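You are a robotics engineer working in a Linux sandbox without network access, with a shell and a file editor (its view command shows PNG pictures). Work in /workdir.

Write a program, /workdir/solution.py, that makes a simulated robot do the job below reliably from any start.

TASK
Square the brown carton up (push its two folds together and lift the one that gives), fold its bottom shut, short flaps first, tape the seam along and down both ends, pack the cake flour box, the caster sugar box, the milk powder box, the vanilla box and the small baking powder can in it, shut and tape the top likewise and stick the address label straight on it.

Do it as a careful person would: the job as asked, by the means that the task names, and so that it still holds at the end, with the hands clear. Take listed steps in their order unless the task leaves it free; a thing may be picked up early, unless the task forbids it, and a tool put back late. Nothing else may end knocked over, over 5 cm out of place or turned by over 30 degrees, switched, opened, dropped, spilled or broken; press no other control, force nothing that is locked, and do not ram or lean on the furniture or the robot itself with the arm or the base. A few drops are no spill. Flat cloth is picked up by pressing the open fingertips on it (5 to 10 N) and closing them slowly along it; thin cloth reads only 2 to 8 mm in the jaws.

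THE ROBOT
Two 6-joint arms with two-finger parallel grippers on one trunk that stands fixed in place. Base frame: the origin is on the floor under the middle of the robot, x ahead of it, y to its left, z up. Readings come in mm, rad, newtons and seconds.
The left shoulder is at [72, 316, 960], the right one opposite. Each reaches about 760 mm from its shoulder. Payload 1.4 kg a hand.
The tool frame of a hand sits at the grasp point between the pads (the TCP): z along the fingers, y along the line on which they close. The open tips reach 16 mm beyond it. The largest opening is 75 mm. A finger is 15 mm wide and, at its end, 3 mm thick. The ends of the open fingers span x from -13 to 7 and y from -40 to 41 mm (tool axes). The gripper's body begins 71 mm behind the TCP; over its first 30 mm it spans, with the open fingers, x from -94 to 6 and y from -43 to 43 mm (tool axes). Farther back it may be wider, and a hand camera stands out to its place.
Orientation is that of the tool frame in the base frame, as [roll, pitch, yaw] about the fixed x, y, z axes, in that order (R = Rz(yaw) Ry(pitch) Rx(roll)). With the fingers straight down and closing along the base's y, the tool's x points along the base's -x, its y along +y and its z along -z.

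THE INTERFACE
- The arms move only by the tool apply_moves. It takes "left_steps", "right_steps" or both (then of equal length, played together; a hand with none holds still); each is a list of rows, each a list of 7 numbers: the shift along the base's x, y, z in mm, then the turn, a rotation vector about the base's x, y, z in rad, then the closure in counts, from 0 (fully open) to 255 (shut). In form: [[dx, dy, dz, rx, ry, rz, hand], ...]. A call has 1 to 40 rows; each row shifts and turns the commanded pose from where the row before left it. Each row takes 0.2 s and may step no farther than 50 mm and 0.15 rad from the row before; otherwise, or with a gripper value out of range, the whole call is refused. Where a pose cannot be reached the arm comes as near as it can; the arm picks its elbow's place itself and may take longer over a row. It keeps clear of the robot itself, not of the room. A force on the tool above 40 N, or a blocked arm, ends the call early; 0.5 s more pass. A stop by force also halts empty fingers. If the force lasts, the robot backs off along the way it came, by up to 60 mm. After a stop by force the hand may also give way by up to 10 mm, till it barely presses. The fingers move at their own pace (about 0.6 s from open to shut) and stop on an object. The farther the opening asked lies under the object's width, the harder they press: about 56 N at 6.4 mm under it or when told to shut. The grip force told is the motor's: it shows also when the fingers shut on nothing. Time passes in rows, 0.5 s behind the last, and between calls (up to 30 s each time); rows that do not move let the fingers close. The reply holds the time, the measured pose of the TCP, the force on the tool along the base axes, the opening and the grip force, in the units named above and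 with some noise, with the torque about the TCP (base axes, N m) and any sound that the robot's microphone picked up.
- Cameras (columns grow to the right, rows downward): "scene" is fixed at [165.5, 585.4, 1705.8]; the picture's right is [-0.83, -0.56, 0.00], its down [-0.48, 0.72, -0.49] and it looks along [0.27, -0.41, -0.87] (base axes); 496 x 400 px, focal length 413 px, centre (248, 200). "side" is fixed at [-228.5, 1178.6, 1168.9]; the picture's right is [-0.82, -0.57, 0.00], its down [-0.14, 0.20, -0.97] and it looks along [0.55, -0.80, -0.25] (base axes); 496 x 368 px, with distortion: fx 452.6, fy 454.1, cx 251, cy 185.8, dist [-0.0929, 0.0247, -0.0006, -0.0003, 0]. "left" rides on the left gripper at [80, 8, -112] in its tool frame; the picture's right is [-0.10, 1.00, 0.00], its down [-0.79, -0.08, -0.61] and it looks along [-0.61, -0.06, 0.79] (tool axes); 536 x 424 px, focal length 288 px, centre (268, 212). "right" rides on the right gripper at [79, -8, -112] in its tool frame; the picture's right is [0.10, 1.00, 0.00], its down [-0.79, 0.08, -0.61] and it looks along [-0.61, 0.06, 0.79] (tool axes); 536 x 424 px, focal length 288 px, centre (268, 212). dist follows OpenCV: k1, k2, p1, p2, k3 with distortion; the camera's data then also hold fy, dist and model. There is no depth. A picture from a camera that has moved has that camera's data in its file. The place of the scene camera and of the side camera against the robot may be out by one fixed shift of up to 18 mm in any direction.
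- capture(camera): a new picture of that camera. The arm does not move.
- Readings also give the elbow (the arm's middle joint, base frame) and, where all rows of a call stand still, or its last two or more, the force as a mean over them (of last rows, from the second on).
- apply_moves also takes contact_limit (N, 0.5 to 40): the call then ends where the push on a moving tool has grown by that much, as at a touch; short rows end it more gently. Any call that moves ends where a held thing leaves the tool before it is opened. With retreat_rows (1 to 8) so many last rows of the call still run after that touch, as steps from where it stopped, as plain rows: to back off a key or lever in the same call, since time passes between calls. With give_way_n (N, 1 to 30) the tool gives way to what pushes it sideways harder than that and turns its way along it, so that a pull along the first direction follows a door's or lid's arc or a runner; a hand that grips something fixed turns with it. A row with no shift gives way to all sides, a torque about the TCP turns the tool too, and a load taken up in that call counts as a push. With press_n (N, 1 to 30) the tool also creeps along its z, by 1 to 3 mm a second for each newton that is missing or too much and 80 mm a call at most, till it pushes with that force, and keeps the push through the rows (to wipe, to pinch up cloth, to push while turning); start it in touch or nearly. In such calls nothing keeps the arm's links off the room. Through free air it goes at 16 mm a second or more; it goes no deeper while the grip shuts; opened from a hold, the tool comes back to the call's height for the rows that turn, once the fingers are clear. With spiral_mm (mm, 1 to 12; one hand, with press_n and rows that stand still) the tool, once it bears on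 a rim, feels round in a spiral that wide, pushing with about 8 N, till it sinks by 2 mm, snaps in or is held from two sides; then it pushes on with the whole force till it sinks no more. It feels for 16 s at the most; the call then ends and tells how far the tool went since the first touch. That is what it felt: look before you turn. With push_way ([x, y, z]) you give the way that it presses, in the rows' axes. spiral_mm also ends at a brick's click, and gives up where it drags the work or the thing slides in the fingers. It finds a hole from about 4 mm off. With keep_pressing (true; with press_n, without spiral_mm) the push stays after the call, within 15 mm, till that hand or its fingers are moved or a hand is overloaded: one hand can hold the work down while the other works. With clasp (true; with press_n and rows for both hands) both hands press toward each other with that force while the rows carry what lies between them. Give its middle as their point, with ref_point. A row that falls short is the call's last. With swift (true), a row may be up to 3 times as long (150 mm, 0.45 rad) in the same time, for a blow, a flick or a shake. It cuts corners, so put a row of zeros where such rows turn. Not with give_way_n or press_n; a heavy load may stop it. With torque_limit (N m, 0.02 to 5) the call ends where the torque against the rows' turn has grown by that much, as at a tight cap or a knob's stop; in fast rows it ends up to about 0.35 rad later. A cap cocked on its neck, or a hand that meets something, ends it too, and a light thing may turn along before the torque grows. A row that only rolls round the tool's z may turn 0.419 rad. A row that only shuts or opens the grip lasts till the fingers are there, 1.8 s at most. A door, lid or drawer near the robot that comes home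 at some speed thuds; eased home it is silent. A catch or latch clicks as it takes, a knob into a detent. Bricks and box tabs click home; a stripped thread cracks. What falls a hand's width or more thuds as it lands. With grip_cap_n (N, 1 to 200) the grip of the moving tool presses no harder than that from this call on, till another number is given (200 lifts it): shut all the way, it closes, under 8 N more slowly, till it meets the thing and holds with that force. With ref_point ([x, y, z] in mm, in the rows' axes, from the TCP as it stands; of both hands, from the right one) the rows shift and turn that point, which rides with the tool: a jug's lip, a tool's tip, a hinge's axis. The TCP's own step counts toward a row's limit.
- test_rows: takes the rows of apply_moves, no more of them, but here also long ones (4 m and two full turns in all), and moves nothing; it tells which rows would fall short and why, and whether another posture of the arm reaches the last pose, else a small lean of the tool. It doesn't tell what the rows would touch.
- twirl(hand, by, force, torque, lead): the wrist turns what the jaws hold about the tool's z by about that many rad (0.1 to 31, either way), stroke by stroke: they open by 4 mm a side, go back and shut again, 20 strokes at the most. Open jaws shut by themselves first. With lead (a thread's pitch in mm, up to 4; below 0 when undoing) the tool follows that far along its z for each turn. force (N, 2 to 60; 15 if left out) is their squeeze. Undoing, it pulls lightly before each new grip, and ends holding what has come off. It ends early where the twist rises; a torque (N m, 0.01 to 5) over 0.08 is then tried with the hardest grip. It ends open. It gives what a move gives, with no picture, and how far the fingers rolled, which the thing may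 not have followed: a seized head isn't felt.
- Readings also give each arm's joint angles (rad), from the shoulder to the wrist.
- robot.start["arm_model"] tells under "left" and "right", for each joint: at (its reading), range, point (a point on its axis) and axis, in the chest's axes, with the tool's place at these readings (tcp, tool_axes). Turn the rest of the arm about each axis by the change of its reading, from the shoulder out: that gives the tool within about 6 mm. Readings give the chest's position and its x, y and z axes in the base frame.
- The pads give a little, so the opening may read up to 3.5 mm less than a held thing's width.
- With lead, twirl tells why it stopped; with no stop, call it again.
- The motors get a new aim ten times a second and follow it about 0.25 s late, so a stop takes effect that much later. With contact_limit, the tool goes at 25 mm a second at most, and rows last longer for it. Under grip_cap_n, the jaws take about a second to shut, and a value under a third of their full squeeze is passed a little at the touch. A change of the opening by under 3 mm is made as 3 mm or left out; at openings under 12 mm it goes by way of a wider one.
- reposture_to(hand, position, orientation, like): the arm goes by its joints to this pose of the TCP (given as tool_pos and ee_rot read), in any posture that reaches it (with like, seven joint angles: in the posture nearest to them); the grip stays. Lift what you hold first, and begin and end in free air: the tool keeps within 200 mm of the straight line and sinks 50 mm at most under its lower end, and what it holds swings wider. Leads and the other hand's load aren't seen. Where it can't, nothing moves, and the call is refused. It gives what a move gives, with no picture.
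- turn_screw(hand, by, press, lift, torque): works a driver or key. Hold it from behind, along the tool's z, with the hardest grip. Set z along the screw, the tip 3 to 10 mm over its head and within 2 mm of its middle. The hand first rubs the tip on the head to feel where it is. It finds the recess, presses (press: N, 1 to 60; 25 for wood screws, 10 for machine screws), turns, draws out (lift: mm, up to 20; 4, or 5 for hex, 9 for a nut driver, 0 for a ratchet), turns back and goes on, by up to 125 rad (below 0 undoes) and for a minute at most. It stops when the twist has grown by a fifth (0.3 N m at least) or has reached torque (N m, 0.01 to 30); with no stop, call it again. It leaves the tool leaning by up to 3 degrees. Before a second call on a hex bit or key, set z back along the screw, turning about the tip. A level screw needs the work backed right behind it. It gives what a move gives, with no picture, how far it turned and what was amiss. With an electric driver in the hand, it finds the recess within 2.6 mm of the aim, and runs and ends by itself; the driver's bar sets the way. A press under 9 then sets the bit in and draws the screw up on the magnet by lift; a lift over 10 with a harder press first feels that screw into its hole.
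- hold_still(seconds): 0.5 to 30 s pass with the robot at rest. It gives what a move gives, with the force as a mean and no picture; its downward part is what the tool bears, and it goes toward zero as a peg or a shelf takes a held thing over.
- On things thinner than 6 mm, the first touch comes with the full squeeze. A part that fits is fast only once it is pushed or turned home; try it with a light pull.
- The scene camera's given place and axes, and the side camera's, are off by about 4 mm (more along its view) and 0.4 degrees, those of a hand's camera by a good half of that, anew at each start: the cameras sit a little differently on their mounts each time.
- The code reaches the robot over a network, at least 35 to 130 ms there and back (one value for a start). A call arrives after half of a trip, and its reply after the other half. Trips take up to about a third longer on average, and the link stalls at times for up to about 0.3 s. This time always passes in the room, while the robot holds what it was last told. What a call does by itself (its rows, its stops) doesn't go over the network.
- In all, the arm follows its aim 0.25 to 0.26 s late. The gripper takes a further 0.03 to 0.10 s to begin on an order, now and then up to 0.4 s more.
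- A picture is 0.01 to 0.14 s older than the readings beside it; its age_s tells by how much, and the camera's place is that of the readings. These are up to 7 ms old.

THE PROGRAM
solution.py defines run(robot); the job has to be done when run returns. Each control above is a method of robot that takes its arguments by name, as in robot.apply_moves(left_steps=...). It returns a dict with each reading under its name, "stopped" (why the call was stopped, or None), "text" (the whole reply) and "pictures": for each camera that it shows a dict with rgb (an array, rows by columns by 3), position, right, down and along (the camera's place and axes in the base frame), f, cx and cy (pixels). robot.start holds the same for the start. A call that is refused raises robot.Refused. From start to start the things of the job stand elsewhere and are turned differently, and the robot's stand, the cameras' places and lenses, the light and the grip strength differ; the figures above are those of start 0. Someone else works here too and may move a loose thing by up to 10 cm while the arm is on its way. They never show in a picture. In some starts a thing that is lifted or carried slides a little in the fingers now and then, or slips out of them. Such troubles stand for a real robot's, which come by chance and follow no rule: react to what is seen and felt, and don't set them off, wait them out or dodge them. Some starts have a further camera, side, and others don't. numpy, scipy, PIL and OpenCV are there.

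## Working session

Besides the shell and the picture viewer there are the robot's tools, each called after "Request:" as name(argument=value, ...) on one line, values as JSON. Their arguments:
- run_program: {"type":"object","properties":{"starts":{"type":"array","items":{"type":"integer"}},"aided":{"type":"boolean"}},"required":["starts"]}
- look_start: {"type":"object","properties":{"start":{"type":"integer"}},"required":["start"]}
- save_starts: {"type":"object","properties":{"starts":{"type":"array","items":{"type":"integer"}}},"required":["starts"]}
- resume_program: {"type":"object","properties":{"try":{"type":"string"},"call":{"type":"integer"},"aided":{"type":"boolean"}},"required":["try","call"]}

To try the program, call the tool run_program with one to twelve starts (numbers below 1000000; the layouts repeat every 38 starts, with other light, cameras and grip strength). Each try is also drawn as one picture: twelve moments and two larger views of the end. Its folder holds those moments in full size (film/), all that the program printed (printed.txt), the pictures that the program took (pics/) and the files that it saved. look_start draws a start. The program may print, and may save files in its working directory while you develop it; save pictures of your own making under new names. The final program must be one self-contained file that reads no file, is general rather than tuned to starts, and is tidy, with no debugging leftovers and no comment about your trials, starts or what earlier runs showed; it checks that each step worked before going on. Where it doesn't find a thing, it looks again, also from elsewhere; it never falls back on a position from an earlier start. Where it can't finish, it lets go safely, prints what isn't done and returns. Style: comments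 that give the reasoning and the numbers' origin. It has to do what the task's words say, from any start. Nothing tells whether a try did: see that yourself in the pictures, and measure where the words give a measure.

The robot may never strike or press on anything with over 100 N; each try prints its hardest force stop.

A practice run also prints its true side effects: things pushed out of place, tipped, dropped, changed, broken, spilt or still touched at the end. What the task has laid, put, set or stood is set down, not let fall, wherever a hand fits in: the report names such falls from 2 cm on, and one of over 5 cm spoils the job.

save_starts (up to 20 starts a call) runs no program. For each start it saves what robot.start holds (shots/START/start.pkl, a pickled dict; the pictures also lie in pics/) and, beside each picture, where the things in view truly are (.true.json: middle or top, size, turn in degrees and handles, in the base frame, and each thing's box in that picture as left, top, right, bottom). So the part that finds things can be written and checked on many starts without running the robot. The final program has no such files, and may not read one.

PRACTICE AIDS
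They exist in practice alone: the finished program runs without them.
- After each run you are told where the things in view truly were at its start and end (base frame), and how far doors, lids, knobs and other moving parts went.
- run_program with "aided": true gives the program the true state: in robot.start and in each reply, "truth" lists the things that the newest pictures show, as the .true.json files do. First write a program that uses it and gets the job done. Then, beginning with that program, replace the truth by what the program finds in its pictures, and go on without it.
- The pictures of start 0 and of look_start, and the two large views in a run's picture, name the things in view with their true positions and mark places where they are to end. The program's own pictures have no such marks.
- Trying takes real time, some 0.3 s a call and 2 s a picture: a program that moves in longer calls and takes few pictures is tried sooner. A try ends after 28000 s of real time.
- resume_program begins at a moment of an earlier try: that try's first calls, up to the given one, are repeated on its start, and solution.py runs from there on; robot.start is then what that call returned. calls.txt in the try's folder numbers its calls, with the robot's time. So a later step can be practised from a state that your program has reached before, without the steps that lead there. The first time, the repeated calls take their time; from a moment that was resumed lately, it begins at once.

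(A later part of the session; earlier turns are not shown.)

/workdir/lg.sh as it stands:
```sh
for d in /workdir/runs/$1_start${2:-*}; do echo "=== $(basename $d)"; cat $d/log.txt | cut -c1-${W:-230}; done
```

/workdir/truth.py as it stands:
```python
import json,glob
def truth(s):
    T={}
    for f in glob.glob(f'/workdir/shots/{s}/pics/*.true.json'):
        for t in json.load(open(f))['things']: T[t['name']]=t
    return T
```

View /workdir/runs/081_start121/film.png

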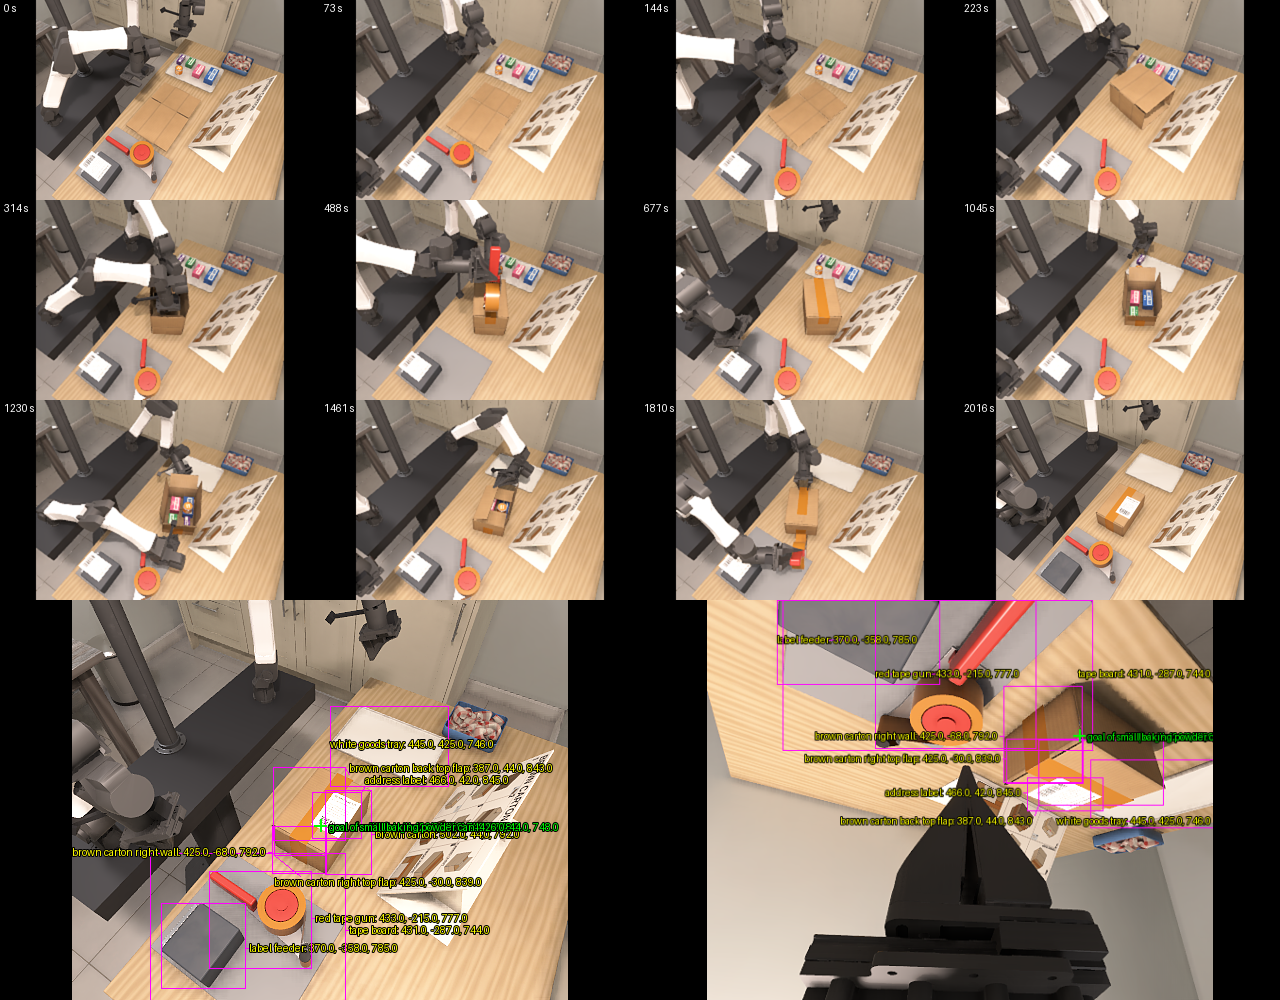

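```bash
cd /workdir; W=170 bash lg.sh 081 81 | sed -n '/folding the bottom/,$p' | tail -40; W=170 bash lg.sh 081 101 | sed -n '/taping the bottom/,$p' | grep -v "^#.*pack:34"| tail -40;
```

```text
   tape .############   tape .####
While trying to tape the seam's other half: the tape has not taken everywhere.
#338 look_again:4 carton (497,124,861) az124 sk87 90,90,90,90 m0.55/2v 1s d(2,1,-5) r(1,0,-0.2) sk-0 -0,-0,-0,-0
#341 find_gun:6 gun (582,-269,779) az-64 m0.94/1v 0s d(1,-3,2) yaw0.5 tilt0
   ! 366 tape_along_top:4 heard: snap, rip
#383 release_gun:4 gun (580,-267,779) az-64 m0.93/1v 0s d(2,-1,2) yaw-0.5 tilt0
#387 check_strip:2 carton (495,123,862) az124 sk87 90,90,90,90 m0.53/2v 1s d(1,1,-5) r(1,0,0.0) sk-1 -0,-0,-0,-0
   tape .############   tape .####
   tape .############   tape .####
   tape .############   tape .####
While trying to tape the seam's other half: the tape has not taken everywhere.
#401 look_again:4 carton (497,124,861) az124 sk87 90,90,90,90 m0.55/2v 1s d(2,2,-5) r(1,0,0.0) sk-0 -0,-0,-0,-0
#404 find_gun:6 gun (580,-268,779) az-63 m0.93/1v 0s d(2,-3,2) yaw-0.3 tilt0
   ! 429 tape_along_top:3 heard: snap, rip
#448 release_gun:4 gun (582,-268,779) az-64 m0.93/1v 0s d(1,-1,2) yaw0.5 tilt0
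#452 check_strip:2 carton (496,123,862) az124 sk87 90,90,90,90 m0.54/2v 1s d(1,0,-5) r(1,1,-0.2) sk-1 -0,-0,-0,-0
   tape .############   tape .####
   tape .############   tape .####
   tape .############   tape .####
While trying to tape the seam's other half: the tape has not taken everywhere.
#466 look_again:4 carton (497,124,861) az124 sk87 90,90,90,90 m0.55/2v 1s d(2,1,-5) r(1,0,-0.2) sk-0 -0,-0,-0,-0
#469 find_gun:6 gun (582,-269,779) az-64 m0.94/1v 0s d(1,-3,2) yaw0.5 tilt0
   ! 494 tape_along_top:4 heard: snap, rip
#510 release_gun:4 gun (581,-267,779) az-64 m0.93/1v 0s d(1,-2,2) yaw0.4 tilt0
#514 check_strip:2 carton (496,123,861) az124 sk87 90,90,90,90 m0.53/2v 1s d(1,0,-5) r(1,0,-0.2) sk-1 -0,-0,-0,-0
   tape .############   tape .####
   tape .############   tape .####
   tape .############   tape #####
While trying to tape the seam's other half: the tape has not taken everywhere.
#528 look_again:4 carton (497,124,861) az124 sk87 90,90,90,90 m0.55/2v 1s d(2,2,-5) r(1,0,-0.2) sk-0 -0,-0,-0,-0
#531 find_gun:6 gun (581,-269,779) az-64 m0.93/1v 0s d(1,-3,2) yaw0.4 tilt0
   ! 554 tape_along_top:3 heard: snap, rip
#573 release_gun:4 gun (581,-268,779) az-63 m0.94/1v 0s d(1,-2,2) yaw-0.2 tilt0
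#577 check_strip:2 carton (496,123,861) az124 sk87 90,90,90,90 m0.53/2v 1s d(2,1,-5) r(1,1,-0.0) sk-1 -0,-0,-0,-0
   tape .############   tape .####
   tape .############   tape .####
   tape .############   tape .####
While trying to tape the seam's other half: the tape has not taken everywhere.
#591 look_again:4 carton (496,124,861) az124 sk87 90,90,90,90 m0.56/2v 1s d(2,2,-5) r(1,0,-0.1) sk-0 -0,-0,-0,-0
FAILED taping the bottom Trouble("could not tape the seam's other half") ['tape_bottom:2927', 'tape_seam:2324', 'attempt:1564']
-- taping the bottom cpu 19s == ck6 call 412 t824
#428 find_rolled:2 carton (428,52,792) az127 sk91 -1,3,3,-0 m0.57/2v 2s d(1,-1,-0) r(-0,1,0.3) sk-1 -1,1,2,-0
   tape .............
-- turning the carton over cpu 8s == ck7 call 433 t865
#447 spread_long_flaps:14 carton (431,47,792) az121 sk91 -2,1,-9,-10 m0.56/2v 2s d(1,-1,-0) r(0,1,1.0) sk-1 -3,-0,1,-2
#459 splay_short_flaps:15 carton (437,54,793) az125 sk91 -37,-36,-10,-8 m0.53/2v 1s d(-2,0,1) r(0,1,0.4) sk-1 -1,-0,-0,-0
   c 472 stow:3 [29.] d(-2,0,1) r(0,1,0.5) sk-1 -1,-0,-0,-0 the carton is not where it was
#476 stow:8 carton (438,55,794) az125 sk92 -36,-37,-9,-9 m0.54/1v 1s d(-1,2,2) r(-0,1,-0.1) sk0 -0,-1,1,-1
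   inside 489 flour True m0.73/1v (array([ 1.6, -8.4,  1.1]), 0)
   inside 516 sugar True m0.79/1v (array([0.6, 1.2, 1.7]), 0)
   c 529 stow:3 [26.] d(-0,-1,0) r(-0,1,-0.2) sk-1 -1,-1,0,-0 the carton is not where it was
#533 stow:8 carton (436,54,795) az125 sk92 -36,-37,-9,-9 m0.56/1v 1s d(-1,1,2) r(-0,1,-0.2) sk0 -0,-1,1,-1
   inside 549 powder True m0.53/1v (array([-1.3,  5.6,  0.5]), 0)
   inside 576 vanilla True m0.58/1v (array([-2.1, -1.8,  0.7]), 0)
   c 580 pack:9 [46.] d(1,-1,-1) yaw-88.7 tilt0 
   inside 603 powder True m0.56/1v (array([ 2.9, -2.4,  1. ]), 0)
-- packing cpu 28s == ck8 call 604 t1178
#616 bend_short_flap:17 carton (430,62,792) az125 sk91 22,-29,-10,-10 m0.52/2v 2s d(-0,-0,-1) r(-0,1,0.5) sk-0 -1,-2,0,-2
#628 bend_short_flap:17 carton (434,59,790) az124 sk92 23,19,-7,-15 m0.50/2v 1s d(3,-1,-2) r(-0,0,0.2) sk0 -0,-2,3,-8
#640 fold_short_flaps:13 carton (432,59,790) az125 sk91 41,78,-9,-16 m0.53/2v 1s d(1,-0,-2) r(0,1,0.6) sk-1 -17,-0,1,-8 BAD
While trying to fold the short flaps: a short flap is not folded.
#645 attempt:9 carton (433,59,790) az125 sk91 41,78,-8,-16 m0.53/2v 1s d(1,-0,-2) r(0,1,0.5) sk-1 -18,-0,2,-8 BAD
   c 650 fold_short_flaps:8 [38.] d(1,-0,-2) r(0,1,0.6) sk-1 -18,-0,2,-8 
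#657 fold_short_flaps:13 carton (432,59,790) az125 sk91 41,78,-8,-16 m0.52/2v 1s d(1,-0,-2) r(0,1,0.6) sk-1 -18,-0,2,-8 BAD
While trying to fold the short flaps: a short flap is not folded.
#662 attempt:9 carton (433,59,790) az125 sk91 40,78,-8,-15 m0.53/2v 1s d(2,-0,-2) r(0,0,0.6) sk-1 -18,-0,2,-7 BAD
   c 667 fold_short_flaps:8 [39.] d(2,-0,-2) r(0,1,0.7) sk-1 -18,-0,2,-7 
#674 fold_short_flaps:13 carton (432,59,790) az125 sk91 41,81,-9,-15 m0.53/2v 1s d(1,-0,-2) r(0,0,0.6) sk-1 -18,-0,1,-7 BAD
While trying to fold the short flaps: a short flap is not folded.
#679 attempt:9 carton (433,59,790) az125 sk91 40,81,-8,-15 m0.54/2v 1s d(2,-0,-2) r(0,0,0.6) sk-1 -18,-0,2,-7 BAD
   c 684 fold_short_flaps:8 [39.] d(2,-0,-2) r(0,1,0.7) sk-1 -18,-0,2,-7 
#691 fold_short_flaps:13 carton (433,59,790) az125 sk91 41,81,-9,-15 m0.53/2v 1s d(1,-0,-2) r(0,1,0.8) sk-1 -18,-0,1,-7 BAD
While trying to fold the short flaps: a short flap is not folded.
#696 attempt:9 carton (433,59,790) az124 sk91 40,81,-7,-15 m0.54/2v 1s d(1,-1,-3) r(0,0,0.5) sk-1 -18,-0,3,-7 BAD
FAILED folding the top shut Trouble('could not fold the short flaps') ['shut_top:2935', 'fold_shut:2055', 'attempt:1564']
```

```bash
cd /workdir; W=150 bash lg.sh 081 81 | sed -n '/folding the bottom/,$p' | head -22; for s in 106 111; do W=170 bash lg.sh 081 $s | sed -n '/taping the bottom/,$p' | grep -v "^#.*pack:34"| tail -32; done
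```

```text
-- folding the bottom shut cpu 17s == ck5 call 198 t423
#201 find_gun:6 gun (584,-267,779) az-63 m0.94/1v 0s d(1,-2,2) yaw0.5 tilt0
#243 release_gun:4 gun (578,-269,779) az-65 m0.93/1v 0s d(0,-2,2) yaw0.0 tilt0
#247 check_strip:2 carton (449,94,862) az119 sk87 92,88,35,80 m0.54/2v 2s d(2,3,-4) r(-0,1,0.3) sk-0 2,-2,-55,-11 BAD
   tape #############   tape #####
#263 act:7 carton (466,122,863) az-122 sk87 90,90,90,90 m0.49/2v 1s d(0,-1,-4) r(-1,-1,-0.2) sk-0 0,-0,-0,-0
#275 act:7 carton (497,122,862) az-56 sk87 90,90,90,90 m0.52/2v 1s d(2,-1,-4) r(0,-1,0.1) sk-0 0,-0,-0,-0
#278 find_gun:6 gun (579,-269,779) az-65 m0.94/1v 0s d(1,-2,2) yaw0.3 tilt0
   ! 302 tape_along_top:3 heard: snap, rip
#320 release_gun:4 gun (582,-268,779) az-64 m0.93/1v 0s d(1,-2,2) yaw0.4 tilt0
#324 check_strip:2 carton (498,124,861) az124 sk87 90,90,90,90 m0.55/2v 1s d(3,1,-5) r(1,0,-0.3) sk-0 -0,-0,-0,-0
   tape .############   tape .####
   tape .############   tape .####
   tape .############   tape .####
While trying to tape the seam's other half: the tape has not taken everywhere.
#338 look_again:4 carton (497,124,861) az124 sk87 90,90,90,90 m0.55/2v 1s d(2,1,-5) r(1,0,-0.2) sk-0 -0,-0,-0,-0
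#341 find_gun:6 gun (582,-269,779) az-64 m0.94/1v 0s d(1,-3,2) yaw0.5 tilt0
   ! 366 tape_along_top:4 heard: snap, rip
#383 release_gun:4 gun (580,-267,779) az-64 m0.93/1v 0s d(2,-1,2) yaw-0.5 tilt0
#387 check_strip:2 carton (495,123,862) az124 sk87 90,90,90,90 m0.53/2v 1s d(1,1,-5) r(1,0,0.0) sk-1 -0,-0,-0,-0
   tape .############   tape .####
   tape .############   tape .####
#433 look_for:2 carton (429,-5,794) az111 sk93 -37,-31,-9,-7 m0.57/2v 2s d(-2,-0,2) r(-0,0,-0.1) sk0 1,-0,0,1
#436 look_for:3 sugar (385,331,761) az-10 m0.77/1v 0s d(-0,-1,0) yaw0.2 tilt0
   inside 462 sugar True m0.64/1v (array([ 0.2,  8.9, -0.3]), 0)
#474 act:7 carton (441,15,794) az123 sk93 -36,-32,-10,-8 m0.57/2v 5s d(-1,-0,2) r(-0,0,0.0) sk0 1,-1,-0,0
   c 478 pack:9 [5.] d(22,14,-1) yaw9.1 tilt0 the milk powder box is not where it was
While trying to pack the milk powder box: the milk powder box is not where it was.
#483 look_for:2 carton (442,15,794) az123 sk93 -37,-32,-9,-10 m0.56/2v 2s d(0,-1,1) r(-0,0,0.2) sk0 1,-1,1,-2
#486 look_for:3 powder (443,399,758) az170 m0.69/1v 0s d(0,0,-1) yaw0.6 tilt0
   inside 516 powder True m0.47/2v (array([6.8, 8.4, 0.2]), 0)
   c 520 pack:9 [8.] d(11,14,-0) yaw9.2 tilt0 the vanilla box is not where it was
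While trying to pack the vanilla box: the vanilla box is not where it was.
#525 look_for:2 carton (442,15,793) az123 sk93 -38,-32,-8,-8 m0.54/2v 2s d(0,-0,1) r(0,0,0.1) sk0 -0,-1,2,-0
#528 look_for:3 vanilla (450,467,757) az170 m0.60/1v 0s d(-1,1,-1) yaw0.2 tilt0
   inside 556 vanilla False m0.39/2v (array([ 4.5, -0.3,  0.7]), 0)
While trying to pack the vanilla box: it does not show in the carton.
#561 look_for:2 carton (442,15,793) az123 sk93 -37,-32,-9,-9 m0.55/2v 1s d(-0,-0,1) r(0,0,0.0) sk0 0,-1,0,-1
   inside 567 vanilla False m0.41/2v (array([ 4.4, -0. ,  1.1]), 0)
#570 look_for:3 vanilla (503,-11,760) az123 m0.52/1v 0s d(-1,-4,-1) yaw0.6 tilt0
#582 act:7 carton (429,-18,794) az108 sk93 -37,-31,-9,-7 m0.55/2v 4s d(-1,-0,1) r(-0,0,0.1) sk0 1,-1,0,1
#594 act:7 carton (387,-95,794) az92 sk93 -37,-33,-9,-8 m0.57/2v 2s d(1,-0,1) r(-0,0,-0.2) sk1 1,-2,1,0
   c 598 pack:9 [3.] d(76,135,-1) yaw30.6 tilt0 the vanilla box is not where it was
While trying to pack the vanilla box: the vanilla box is not where it was.
#605 look_for:2 carton (386,-95,793) az92 sk93 -37,-33,-9,-6 m0.56/2v 2s d(0,-1,1) r(-1,0,-0.3) sk1 1,-2,1,-0
#611 look_for:3 vanilla (427,-147,761) az93 m0.47/2v 1s d(1,-1,0) yaw0.1 tilt0
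#624 act:7 carton (375,53,794) az92 sk93 -38,-33,-7,-7 m0.56/2v 3s d(1,-1,1) r(-0,1,-0.4) sk1 -1,-2,3,-1
#636 act:7 carton (389,60,793) az95 sk93 -38,-33,-10,-7 m0.57/2v 3s d(1,0,0) r(-0,0,0.0) sk0 -0,-2,0,-1
   c 640 pack:9 [0.] d(-5,-158,0) yaw-1.9 tilt0 the vanilla box is not where it was
While trying to pack the vanilla box: the vanilla box is not where it was.
#647 look_for:2 carton (389,60,794) az95 sk93 -38,-33,-8,-6 m0.58/2v 2s d(0,0,1) r(-0,0,-0.1) sk1 -0,-2,2,0
#656 look_for:3 vanilla (427,-147,761) az93 m0.26/3v 1s d(-5,-158,0) yaw-1.9 tilt0 BAD
While trying to pack the vanilla box: the vanilla box is not to be seen.
FAILED packing Trouble('could not pack the vanilla box') ['pack_goods:2749', 'attempt:1564']
-- taping the bottom cpu 17s == ck6 call 313 t661
#329 find_rolled:2 carton (408,34,792) az116 sk93 -3,-0,2,1 m0.56/2v 2s d(7,-1,-1) r(1,0,0.4) sk1 -3,-0,1,0
   tape .............
-- turning the carton over cpu 8s == ck7 call 334 t703
#348 spread_long_flaps:14 carton (410,30,791) az108 sk92 -1,-1,-9,-7 m0.59/2v 2s d(4,-1,-1) r(0,0,0.1) sk-0 -2,-1,1,-1
#360 splay_short_flaps:15 carton (413,36,794) az112 sk93 -34,-36,-9,-4 m0.50/2v 1s d(1,2,2) r(0,-0,0.0) sk1 1,-3,1,2
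   inside 385 flour True m0.69/1v (array([ 4.4, -0.3, -0.8]), 0)
   inside 410 sugar True m0.80/1v (array([ 4.2,  3.7, -0.5]), 0)
   inside 440 powder False m0.42/2v (array([ 6.7,  5.8, 14.8]), 30)
While trying to pack the milk powder box: it does not show in the carton.
#445 look_for:2 carton (413,35,795) az112 sk93 -35,-34,-9,-4 m0.52/2v 1s d(0,1,3) r(0,-0,-0.2) sk0 1,-1,1,3
   inside 451 powder False m0.40/2v (array([ 7. ,  5.9, 14.5]), 30)
#460 look_for:3 powder (393,-22,763) az112 m0.43/3v 2s d(-2,-8,-15) yaw0.2 tilt30 BAD
While trying to pack the milk powder box: the milk powder box is not to be seen.
#465 look_for:2 carton (413,35,796) az112 sk92 -32,-34,-8,-4 m0.52/2v 2s d(-0,1,3) r(0,-0,0.2) sk-0 3,-1,2,3
   inside 471 powder False m0.43/2v (array([ 6.6,  5.9, 14.4]), 30)
#480 look_for:3 powder (393,-22,763) az112 m0.43/3v 1s d(-2,-8,-15) yaw0.2 tilt30 BAD
While trying to pack the milk powder box: the milk powder box is not to be seen.
#485 look_for:2 carton (413,36,795) az112 sk93 -32,-35,-8,-4 m0.51/2v 1s d(-0,2,3) r(0,-0,0.2) sk0 3,-2,2,2
   inside 491 powder False m0.44/2v (array([ 6. ,  5.6, 15. ]), 30)
#500 look_for:3 powder (393,-22,763) az112 m0.38/3v 2s d(-2,-8,-15) yaw0.2 tilt30 BAD
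While trying to pack the milk powder box: the milk powder box is not to be seen.
#505 look_for:2 carton (413,35,795) az112 sk93 -32,-34,-8,-4 m0.51/2v 1s d(-0,1,3) r(0,-1,0.1) sk0 3,-1,2,2
   inside 511 powder False m0.41/2v (array([ 6.8,  6. , 15. ]), 30)
#517 look_for:3 powder (398,-13,765) az112 m0.48/2v 1s d(2,0,-13) yaw0.2 tilt30
FAILED packing Trouble('could not pack the milk powder box') ['pack_goods:2749', 'attempt:1564']
```

```bash
cd /workdir; sed -n 95,235p src/l_pack.py; cat rec.py; cat v/mall.txt | cut -c1-250 | grep -E "FAIL|low [a-z]|=-" 
```

```text
    pose, tip = goods_grasp(good, pitch, offset), rot(good.R[:, 0], cant)
    grasp = with_point(pose[0] + pose[1] @ TIP, tip @ pose[1])
    return grasp, shifted(grasp, 32 * tip[:, 2]), shifted(grasp, 42 * tip[:, 2] + 15 * Z)


def best_picking(job, name, pitch, offset, beside):
    """The room that is left at best, and for that the turn of the hand, its cant, and the spare opening of the jaws."""
    def room(turn, cant, spare):
        stages = [{LEFT: pose, **beside} for pose in picking(job.things[name], pitch, offset, turn, cant)]
        return min(EASY, job.ease(stages, (name, "tray", "table"), size_of(name)[1] + spare))

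    choices = product(range(0, 360, 20 if name == CAN else 180), (0, -7, 7, -14, 14, -20, 20), (22, 14))
    return max(((room(*choice), *choice) for choice in choices), key=lambda c: c[0] - abs(c[2]) / 4 + c[3] / 4)


def packing(job, names):
    """Lowering these goods into the carton, and fetching them from beside its splayed flaps."""
    def works(name):
        turn, cant = best_picking(job, name, *GRASPS[name][0], {})[1:3]
        poses = picking(job.things[name], *GRASPS[name][0], turn, cant)
        return (Work(lambda carton, grasp: [{LEFT: pose} for pose in lowering(carton, name, 12, grasp, (0, 80, 185))], GRASPS[name]),
                Work(lambda carton: [{LEFT: pose, CARTON: carton.folded(left=-38, near=-10, far=-10)} for pose in poses],
                     touches=(*GOODS, "tray", "table"), slack=np.inf))

    return [work for name in names for work in works(name)]


def way_in(job, name):
    """The lean, the grasp's pitch and offset, and the picking that keep the hand farthest from all else."""
    # Flaps and walls are thickened outward, so that a finger that pokes through one shows as deep in it.
    panels = job.carton.boxes()
    boxes = [Box(panel.p + 38 * panel.R[:, 1], panel.R, panel.size + 76 * Y) for panel in panels[:4] + panels[8:]]
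    boxes += [box for packed in job.packed for box in slot(job.carton, packed).boxes()]
    pickings = {grasp: best_picking(job, name, *grasp, {CARTON: job.carton}) for grasp in GRASPS[name]}

    def score(lean, grasp):
        poses = lowering(job.carton, name, lean, grasp, (0, 25, 50, 80, 110, 185))
        gap = min(gaps(arm_balls(LEFT, joints_for(LEFT, *pose)[0], size_of(name)[1] + 6), boxes).min() for pose in poses[:-1])
        reach = min(job.arm[LEFT].room(pose) for pose in poses)
        return min(gap, 8) + 2 * min(pickings[grasp][0], ENOUGH) + 300 * min(reach, 0.05) - 0.05 * lean - 0.1 * abs(grasp[1])

    lean, grasp = max(product((8, 11, 14), pickings), key=lambda choice: score(*choice))
    return lean, *grasp, *pickings[grasp][1:]


def has_good(job, name):
    return abs(job.arm[LEFT].width + 1 - size_of(name)[1]) < 4


def let_go_of(job, name):
    arm, wider = job.arm[LEFT], jaws(max(size_of(name)[1] + 9, job.arm[LEFT].width + 6))
    arm.held, arm.load = None, (0.0, 0 * Z)
    job.grip({LEFT: wider}, wait=3)
    job.grip({LEFT: wider}, wait=1, grip_cap_n=200)


def stow(job, name, lean, grasp):
    """Lower the good in the hand into its place. If the carton has been moved meanwhile, the other hand looks for it."""
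    try:
        job.approach({LEFT: lowering(job.carton, name, lean, grasp, [185])[0]})
    except Trouble:
        if job.doubted is not job.carton:
            raise
        job.travel({LEFT: PARKED[LEFT]})
        job.locate(CARTON)
        job.approach({LEFT: lowering(job.carton, name, lean, grasp, [185])[0]})
    require(has_good(job, name), "it slipped out of the fingers")
    low, down = lowering(job.carton, name, lean, grasp, (25, -1))
    job.lead(LEFT, low, speed=90, wait=1)
    job.settle(LEFT, tries=1)
    job.lead(LEFT, down, speed=40, wait=1)


def lies_inside(job, name):
    """Look down into the carton, along its seam."""
    carton, views = job.carton, []
    swing = azimuth(carton.along) - job.bearing(LEFT, carton.p)
    for more, turns in ((0, range(-12, 13, 4)), (-15, range(0, 180, 10))):
        views += job.pictures(carton.p - 20 * Z, [LEFT], swing + more, 340, 65)
        shifts = grid(24, 24, 6) if more == 0 else grid(150, 150, 6)
        good, sure = found(slot(carton, name), views, bulk_of(job.things, name), shifts, turns)
        if sure >= SURE and carton.encloses(good.p):
            job.packed.append(name)
            job.forget(name)
            return True
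    return False


def pack(job, name):
    waiting = [other for other in SLOTS if other not in job.packed]
    arrange(job, packing(job, [name]), packing(job, waiting[1:]))
    arm, size, good = job.arm[LEFT], size_of(name), job.things[name]
    lean, pitch, offset, turn, cant, spare = way_in(job, name)
    grasp, before, over = picking(good, pitch, offset, turn, cant)
    depth = 17 + size[1] / 2 * sind(abs(cant))
    held = Box(*hold_of(good, goods_grasp(good, pitch, offset, depth)), size)
    arm.grip, arm.touch = jaws(size[1] + spare), 0 * Z
    job.approach({LEFT: over}, name)
    job.lead(LEFT, before, wait=1)
    job.settle(LEFT, tries=2)
    job.lead(LEFT, grasp, speed=60, wait=1)
    try:
        job.grip({LEFT: SHUT}, wait=6, grip_cap_n=GOODS_GRIP)
        require(has_good(job, name), "the fingers missed it")
        # The goods weigh about as much as water does, less two fifths.
        arm.held, arm.load = np.column_stack([held.corners(), np.full(8, 4)]), (size.prod() / 170000, held.p)
        del job.room.things[name]
        job.lead(LEFT, before, over, speed=100)
        stow(job, name, lean, (pitch, offset, depth))
    except Trouble:
        if has_good(job, name):
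            job.withdraw()
            job.travel({LEFT: over})
            job.lead(LEFT, before, grasp, speed=60, wait=2)
        elif arm.held is not None:
            good = job.under_hand(LEFT, good, (held.p, held.R))
        let_go_of(job, name)
        job.note(name, good)
        raise
    let_go_of(job, name)
    job.note(name, slot(job.carton, name))
    job.lead(LEFT, *lowering(job.carton, name, lean, (pitch, offset, depth), [175]), speed=100)
    job.locate(CARTON)
    require(lies_inside(job, name), "it does not show in the carton")


def pack_goods(job):
    def look_for(name):
        good = job.things[name]
        if not (job.locate(CARTON).encloses(good.p, 40) and lies_inside(job, name)):
            job.locate(name, good, good.changed(vec(0, 0, 0, 0, 0, 90)), hands=[LEFT])

    job.attempt("spread the long flaps", lambda: spread_long_flaps(job))
    job.attempt("splay the short flaps", lambda: splay_short_flaps(job))
    for name in SLOTS:
        job.attempt(f"pack the {name}", lambda: pack(job, name), lambda: look_for(name), lambda: name in job.packed)
from ds import *
import dev
def load(run,s,kind,n=None):
    fs=sorted(glob.glob(f'/workdir/runs/{run}_start{s}/{kind}_*.pkl'))
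    if n is not None: fs=[f for f in fs if int(f[-8:-4])==n]
    o=[]
    for f in fs:
        r=pickle.load(open(f,'rb')); r['n']=int(f[-8:-4]); r['tag']=f'{run}/{s}/{r["n"]}'; o.append(r)
    return o
def pic(v,things,others=[],scale=1): return np.ascontiguousarray(draw(v,things,others,scale))
1 e184 from 385,63,102 398,150,81 382,120,120 370,120,105 FAIL pack_goods: there is no place on the table where the arms can do the next step @['pack', 'arrange', 'standing_place', '<genexpr>'] | low | near | 51s
4 e291 from 478,-29,60 522,48,60 418,40,115 418,-20,130 FAIL shut_top: the right arm cannot reach [ 522. -249.  913.] @['fold_shut', 'bend_short_flap', 'approach', 'travel', 'follow', 'follow'] | low | near | 110s
13 e287 from 502,18,95 494,107,95 454,0,110 394,20,100 394,20,100 442,20,80 | low open_folds=3 | near SLIDE@tape_right_half=48 SLIDE@lay_label=0 | 77s
15 e233 from 397,73,88 400,162,88 394,80,120 394,80,110 478,40,115 454,40,80 | low open_folds=4 | near SLIDE@crease=93 SLIDE@lay_label=12 | 73s
```

```bash
cd /workdir; W=170 bash lg.sh 081 106 | sed -n '/taping the bottom/,/#436/p'; grep -E "^(3[89][0-9]|4[0-3][0-9]) " runs/081_start106/moves.txt | grep -E "pack|stow|back_off" | cut -c1-130; echo; grep -E "^(41[1-9]|42[0-9]) " runs/081_start111/moves.txt | grep -E "pack|stow|back_off" | cut -c1-130; cat ds.py | head -50
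```

```text
-- taping the bottom cpu 18s == ck6 call 330 t675
#346 find_rolled:2 carton (422,10,792) az116 sk93 -2,-1,2,-0 m0.63/2v 2s d(2,-3,-0) r(0,0,0.7) sk1 -2,0,1,-0
   tape .............
-- turning the carton over cpu 6s == ck7 call 351 t714
#365 spread_long_flaps:14 carton (425,9,791) az108 sk93 -4,-1,-8,-10 m0.62/2v 1s d(1,-1,-1) r(0,-0,0.1) sk0 -3,-1,1,-2
#377 splay_short_flaps:15 carton (428,15,793) az112 sk93 -37,-31,-9,-7 m0.58/2v 1s d(-1,0,1) r(-0,-0,-0.0) sk0 1,-0,0,0
   c 381 pack:9 [-1.] d(46,4,-0) yaw8.9 tilt0 the cake flour box is not where it was
While trying to pack the cake flour box: the cake flour box is not where it was.
#388 look_for:2 carton (429,12,794) az112 sk92 -37,-32,-9,-7 m0.57/2v 2s d(-1,1,1) r(0,-0,-0.1) sk-0 1,-1,0,0
#391 look_for:3 flour (373,246,765) az-11 m0.59/1v 0s d(3,-1,1) yaw-0.2 tilt0
   c 404 stow:3 [29.] d(-1,17,2) r(-0,0,0.1) sk-0 1,-1,0,0 the carton is not where it was
#408 stow:8 carton (431,-6,795) az111 sk93 -36,-32,-10,-5 m0.56/1v 1s d(0,-0,3) r(-0,-0,-0.5) sk1 1,-1,0,3
#421 pack:34 carton (429,-5,795) az112 sk93 -37,-31,-9,-6 m0.57/2v 1s d(-1,-0,3) r(-0,-0,-0.0) sk0 1,-0,0,2
   inside 424 flour True m0.71/1v (array([ 4.6,  4.7, -1.3]), 0)
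   c 428 pack:9 [-0.] d(33,5,0) yaw8.8 tilt0 the caster sugar box is not where it was
While trying to pack the caster sugar box: the caster sugar box is not where it was.
#433 look_for:2 carton (429,-5,794) az111 sk93 -37,-31,-9,-7 m0.57/2v 2s d(-2,-0,2) r(-0,0,-0.1) sk0 1,-0,0,1
#436 look_for:3 sugar (385,331,761) az-10 m0.77/1v 0s d(-0,-1,0) yaw0.2 tilt0
384 back_off:7  l[431 250 906] e[ 3 -1 -2] r[ 0 -1  1] F[ 0  1 -2] w75.0
392 pack:9  l[386 242 840] e[ 3 -2 -1] r[0 0 0] F[0 0 3] w75.0
396 pack:10  l[379 243 814] e[-5  0 -2] r[0 1 0] F[1 0 1] w75.0
398 pack:12  l[383 244 785] e[0 1 1] r[0 0 0] F[ 0 -1  2] w75.0
400 pack:19  l[386 244 840] e[ 2  0 -2] r[0 0 0] F[-1  0 -3] w53.8
401 stow:3  l[402  35 971] e[ 3 -2  0] r[0 0 0] F[-3  2 -3] w53.8
405 stow:7  l[332 467 988] e[ 2 -3 -2] r[1 0 0] F[ 3  1 -1] w53.8
406 stow:8  r[ 330 -105 1017] e[-3  3  1] r[1 0 0] F[ 0  0 -2] w0.0
409 stow:9  l[402  18 970] e[ 1 -2 -2] r[-1  0  0] F[-4  3 -2] w53.8 r[ 334 -476  977] e[-4 -4  1] r[-1  0  0] F[0 0 3] w0.0
413 stow:12  l[437  34 818] e[0 0 1] r[0 0 0] F[-5  4 -1] w53.8
414 stow:14  l[445  37 794] e[2 1 3] r[ 0 -1  0] F[-1  0  1] w53.8
417 pack:33  l[404  21 963] e[1 0 0] r[0 0 0] F[ 2 -3  1] w63.8
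418 pack:34  l[ 281   56 1028] e[ 1 -1 -3] r[0 0 0] F[ 3 -2  2] w63.8 r[ 329 -121 1019] e[-2  1  2] r[1 0 0] F[ 0  0 -2] w0.0
425 pack:9  l[429 336 834] e[ 0  0 -1] r[ 0  0 -1] F[1 0 2] w72.2
437 pack:9  l[398 327 832] e[ 3 -2 -3] r[0 0 1] F[-3 -1  0] w72.2

411 pack:9  l[401 448 829] e[-1 -2 -1] r[0 1 0] F[-1  0  2] w67.2
415 pack:10  l[400 449 803] e[-2 -1 -2] r[-1  0  0] F[ 0 -1  2] w67.2
418 pack:12  l[404 450 776] e[2 1 3] r[ 0 -1  0] F[1 1 2] w67.2
420 pack:19  l[407 450 830] e[5 1 1] r[ 0 -1  0] F[ 0  1 -2] w43.7
421 stow:3  l[440   7 962] e[ 3 -3  1] r[-1  0  0] F[-6  3 -3] w43.7
425 stow:12  l[401   0 813] e[0 3 7] r[0 0 1] F[2 0 4] w43.7
427 stow:14  l[399 -10 797] e[ 4 -5 17] r[-1 -1  0] F[ 1  1 11] w43.7
import sys,glob,pickle,os,time,copy
sys.path.insert(0,'/workdir')
import numpy as np
np.set_printoptions(precision=1,suppress=True,linewidth=190)
from sol import *
import truth as TT
STARTS=[0,1,2,4,5,6,10,16,18,29,32,36]
def raw(s,run='067'):
    st=pickle.load(open(f'/workdir/shots/{s%38}/start.pkl','rb'))
    arms={h:Arm(h,st) for h in SIDE}
    views=[pickle.load(open(f,'rb')) for f in sorted(glob.glob(f'/workdir/runs/{run}_start{s}/view_*.pkl'))[:16]]
    return arms,views
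def cal(s):
    f=f'/workdir/v/cal{s}.pkl'
    if not os.path.exists(f):
        c=Calibration(*raw(s)); c.solve(); pickle.dump(c,open(f,'wb'))
    return pickle.load(open(f,'rb'))
def tr(s):
    T=TT.truth(s%38); T.update(pickle.load(open(f'/workdir/runs/067_start{s}/touch.pkl','rb'))[1]); return T
def touches(s,arms):
    o=[]
    for h,z,q,F in pickle.load(open(f'/workdir/runs/067_start{s}/touch.pkl','rb'))[0]:
        if z==-12:
            a=copy(arms[h]); a.q=q; a.push=-5*Z; o.append(min(a.point(vec(x,y,16))[2] for x in (-13,7) for y in (-3,3))-746.7)
    return np.array(o)
def ortho(v,z,x0,x1,y0,y1,res=1.0):
    xs=np.arange(x1,x0,-res); ys=np.arange(y1,y0,-res); P=np.stack([*np.meshgrid(xs,ys,indexing='ij'),np.full((len(xs),len(ys)),z)],-1)
    uv=v.project(P).astype(np.float32); im=cv2.remap(v.rgb,uv[...,0],uv[...,1],cv2.INTER_CUBIC); ok=cv2.remap(v.free.astype(np.uint8),uv[...,0],uv[...,1],cv2.INTER_NEAREST)>0
    ok&=((P-v.p)@v.R[:,2])>0
    return im*ok[...,None],ok
def save(ims,cols,scale=1,f='/workdir/v/a.png'):
    from montage import montage
    cv2.imwrite(f,montage([np.ascontiguousarray(i[...,::-1]) for i in ims],cols,scale))
def draw(v,things,others=[],scale=1,crop=None):
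    im=cv2.resize(v.rgb,None,fx=scale,fy=scale,interpolation=cv2.INTER_CUBIC)
    for t in things:
        w,px,n=Spots(t,5).seen(v,others)
        if len(w):
            off,st=nearest_edges(v,px,n,1.2); q=st*np.exp(-.5*(off/1.2)**2)
            for p,k in zip(px,q): cv2.circle(im,tuple(int(x) for x in (p+.5)*scale),1,(0,255,0) if k>.3 else (255,0,0),-1)
    return im[:int(300*scale)][::-1,::-1]
def flat(x,y,yaw):
    # middle of the flat carton; yaw of its bottom-to-top axis
    u=rot(Z,yaw)@X; R=np.column_stack([cross(Z,u),-Z,-u]); return Carton(vec(x,y,743.5+75*np.sin(np.radians(2))),R,2.0)
def az(v): return np.degrees(np.arctan2(v[1],v[0]))
class Par(Thing):
    def __init__(s,f,dims,p,R):
        Thing.__init__(s,p,*f(*dims)); s.R=R; s.f=f; s.dims=np.array(dims,float)
    def changed(s,by):
        by=np.pad(by,(0,6+len(s.dims)-len(by))); return Par(s.f,s.dims+by[6:],s.p+by[:3],turned(np.radians(by[3:6]))@s.R)
```

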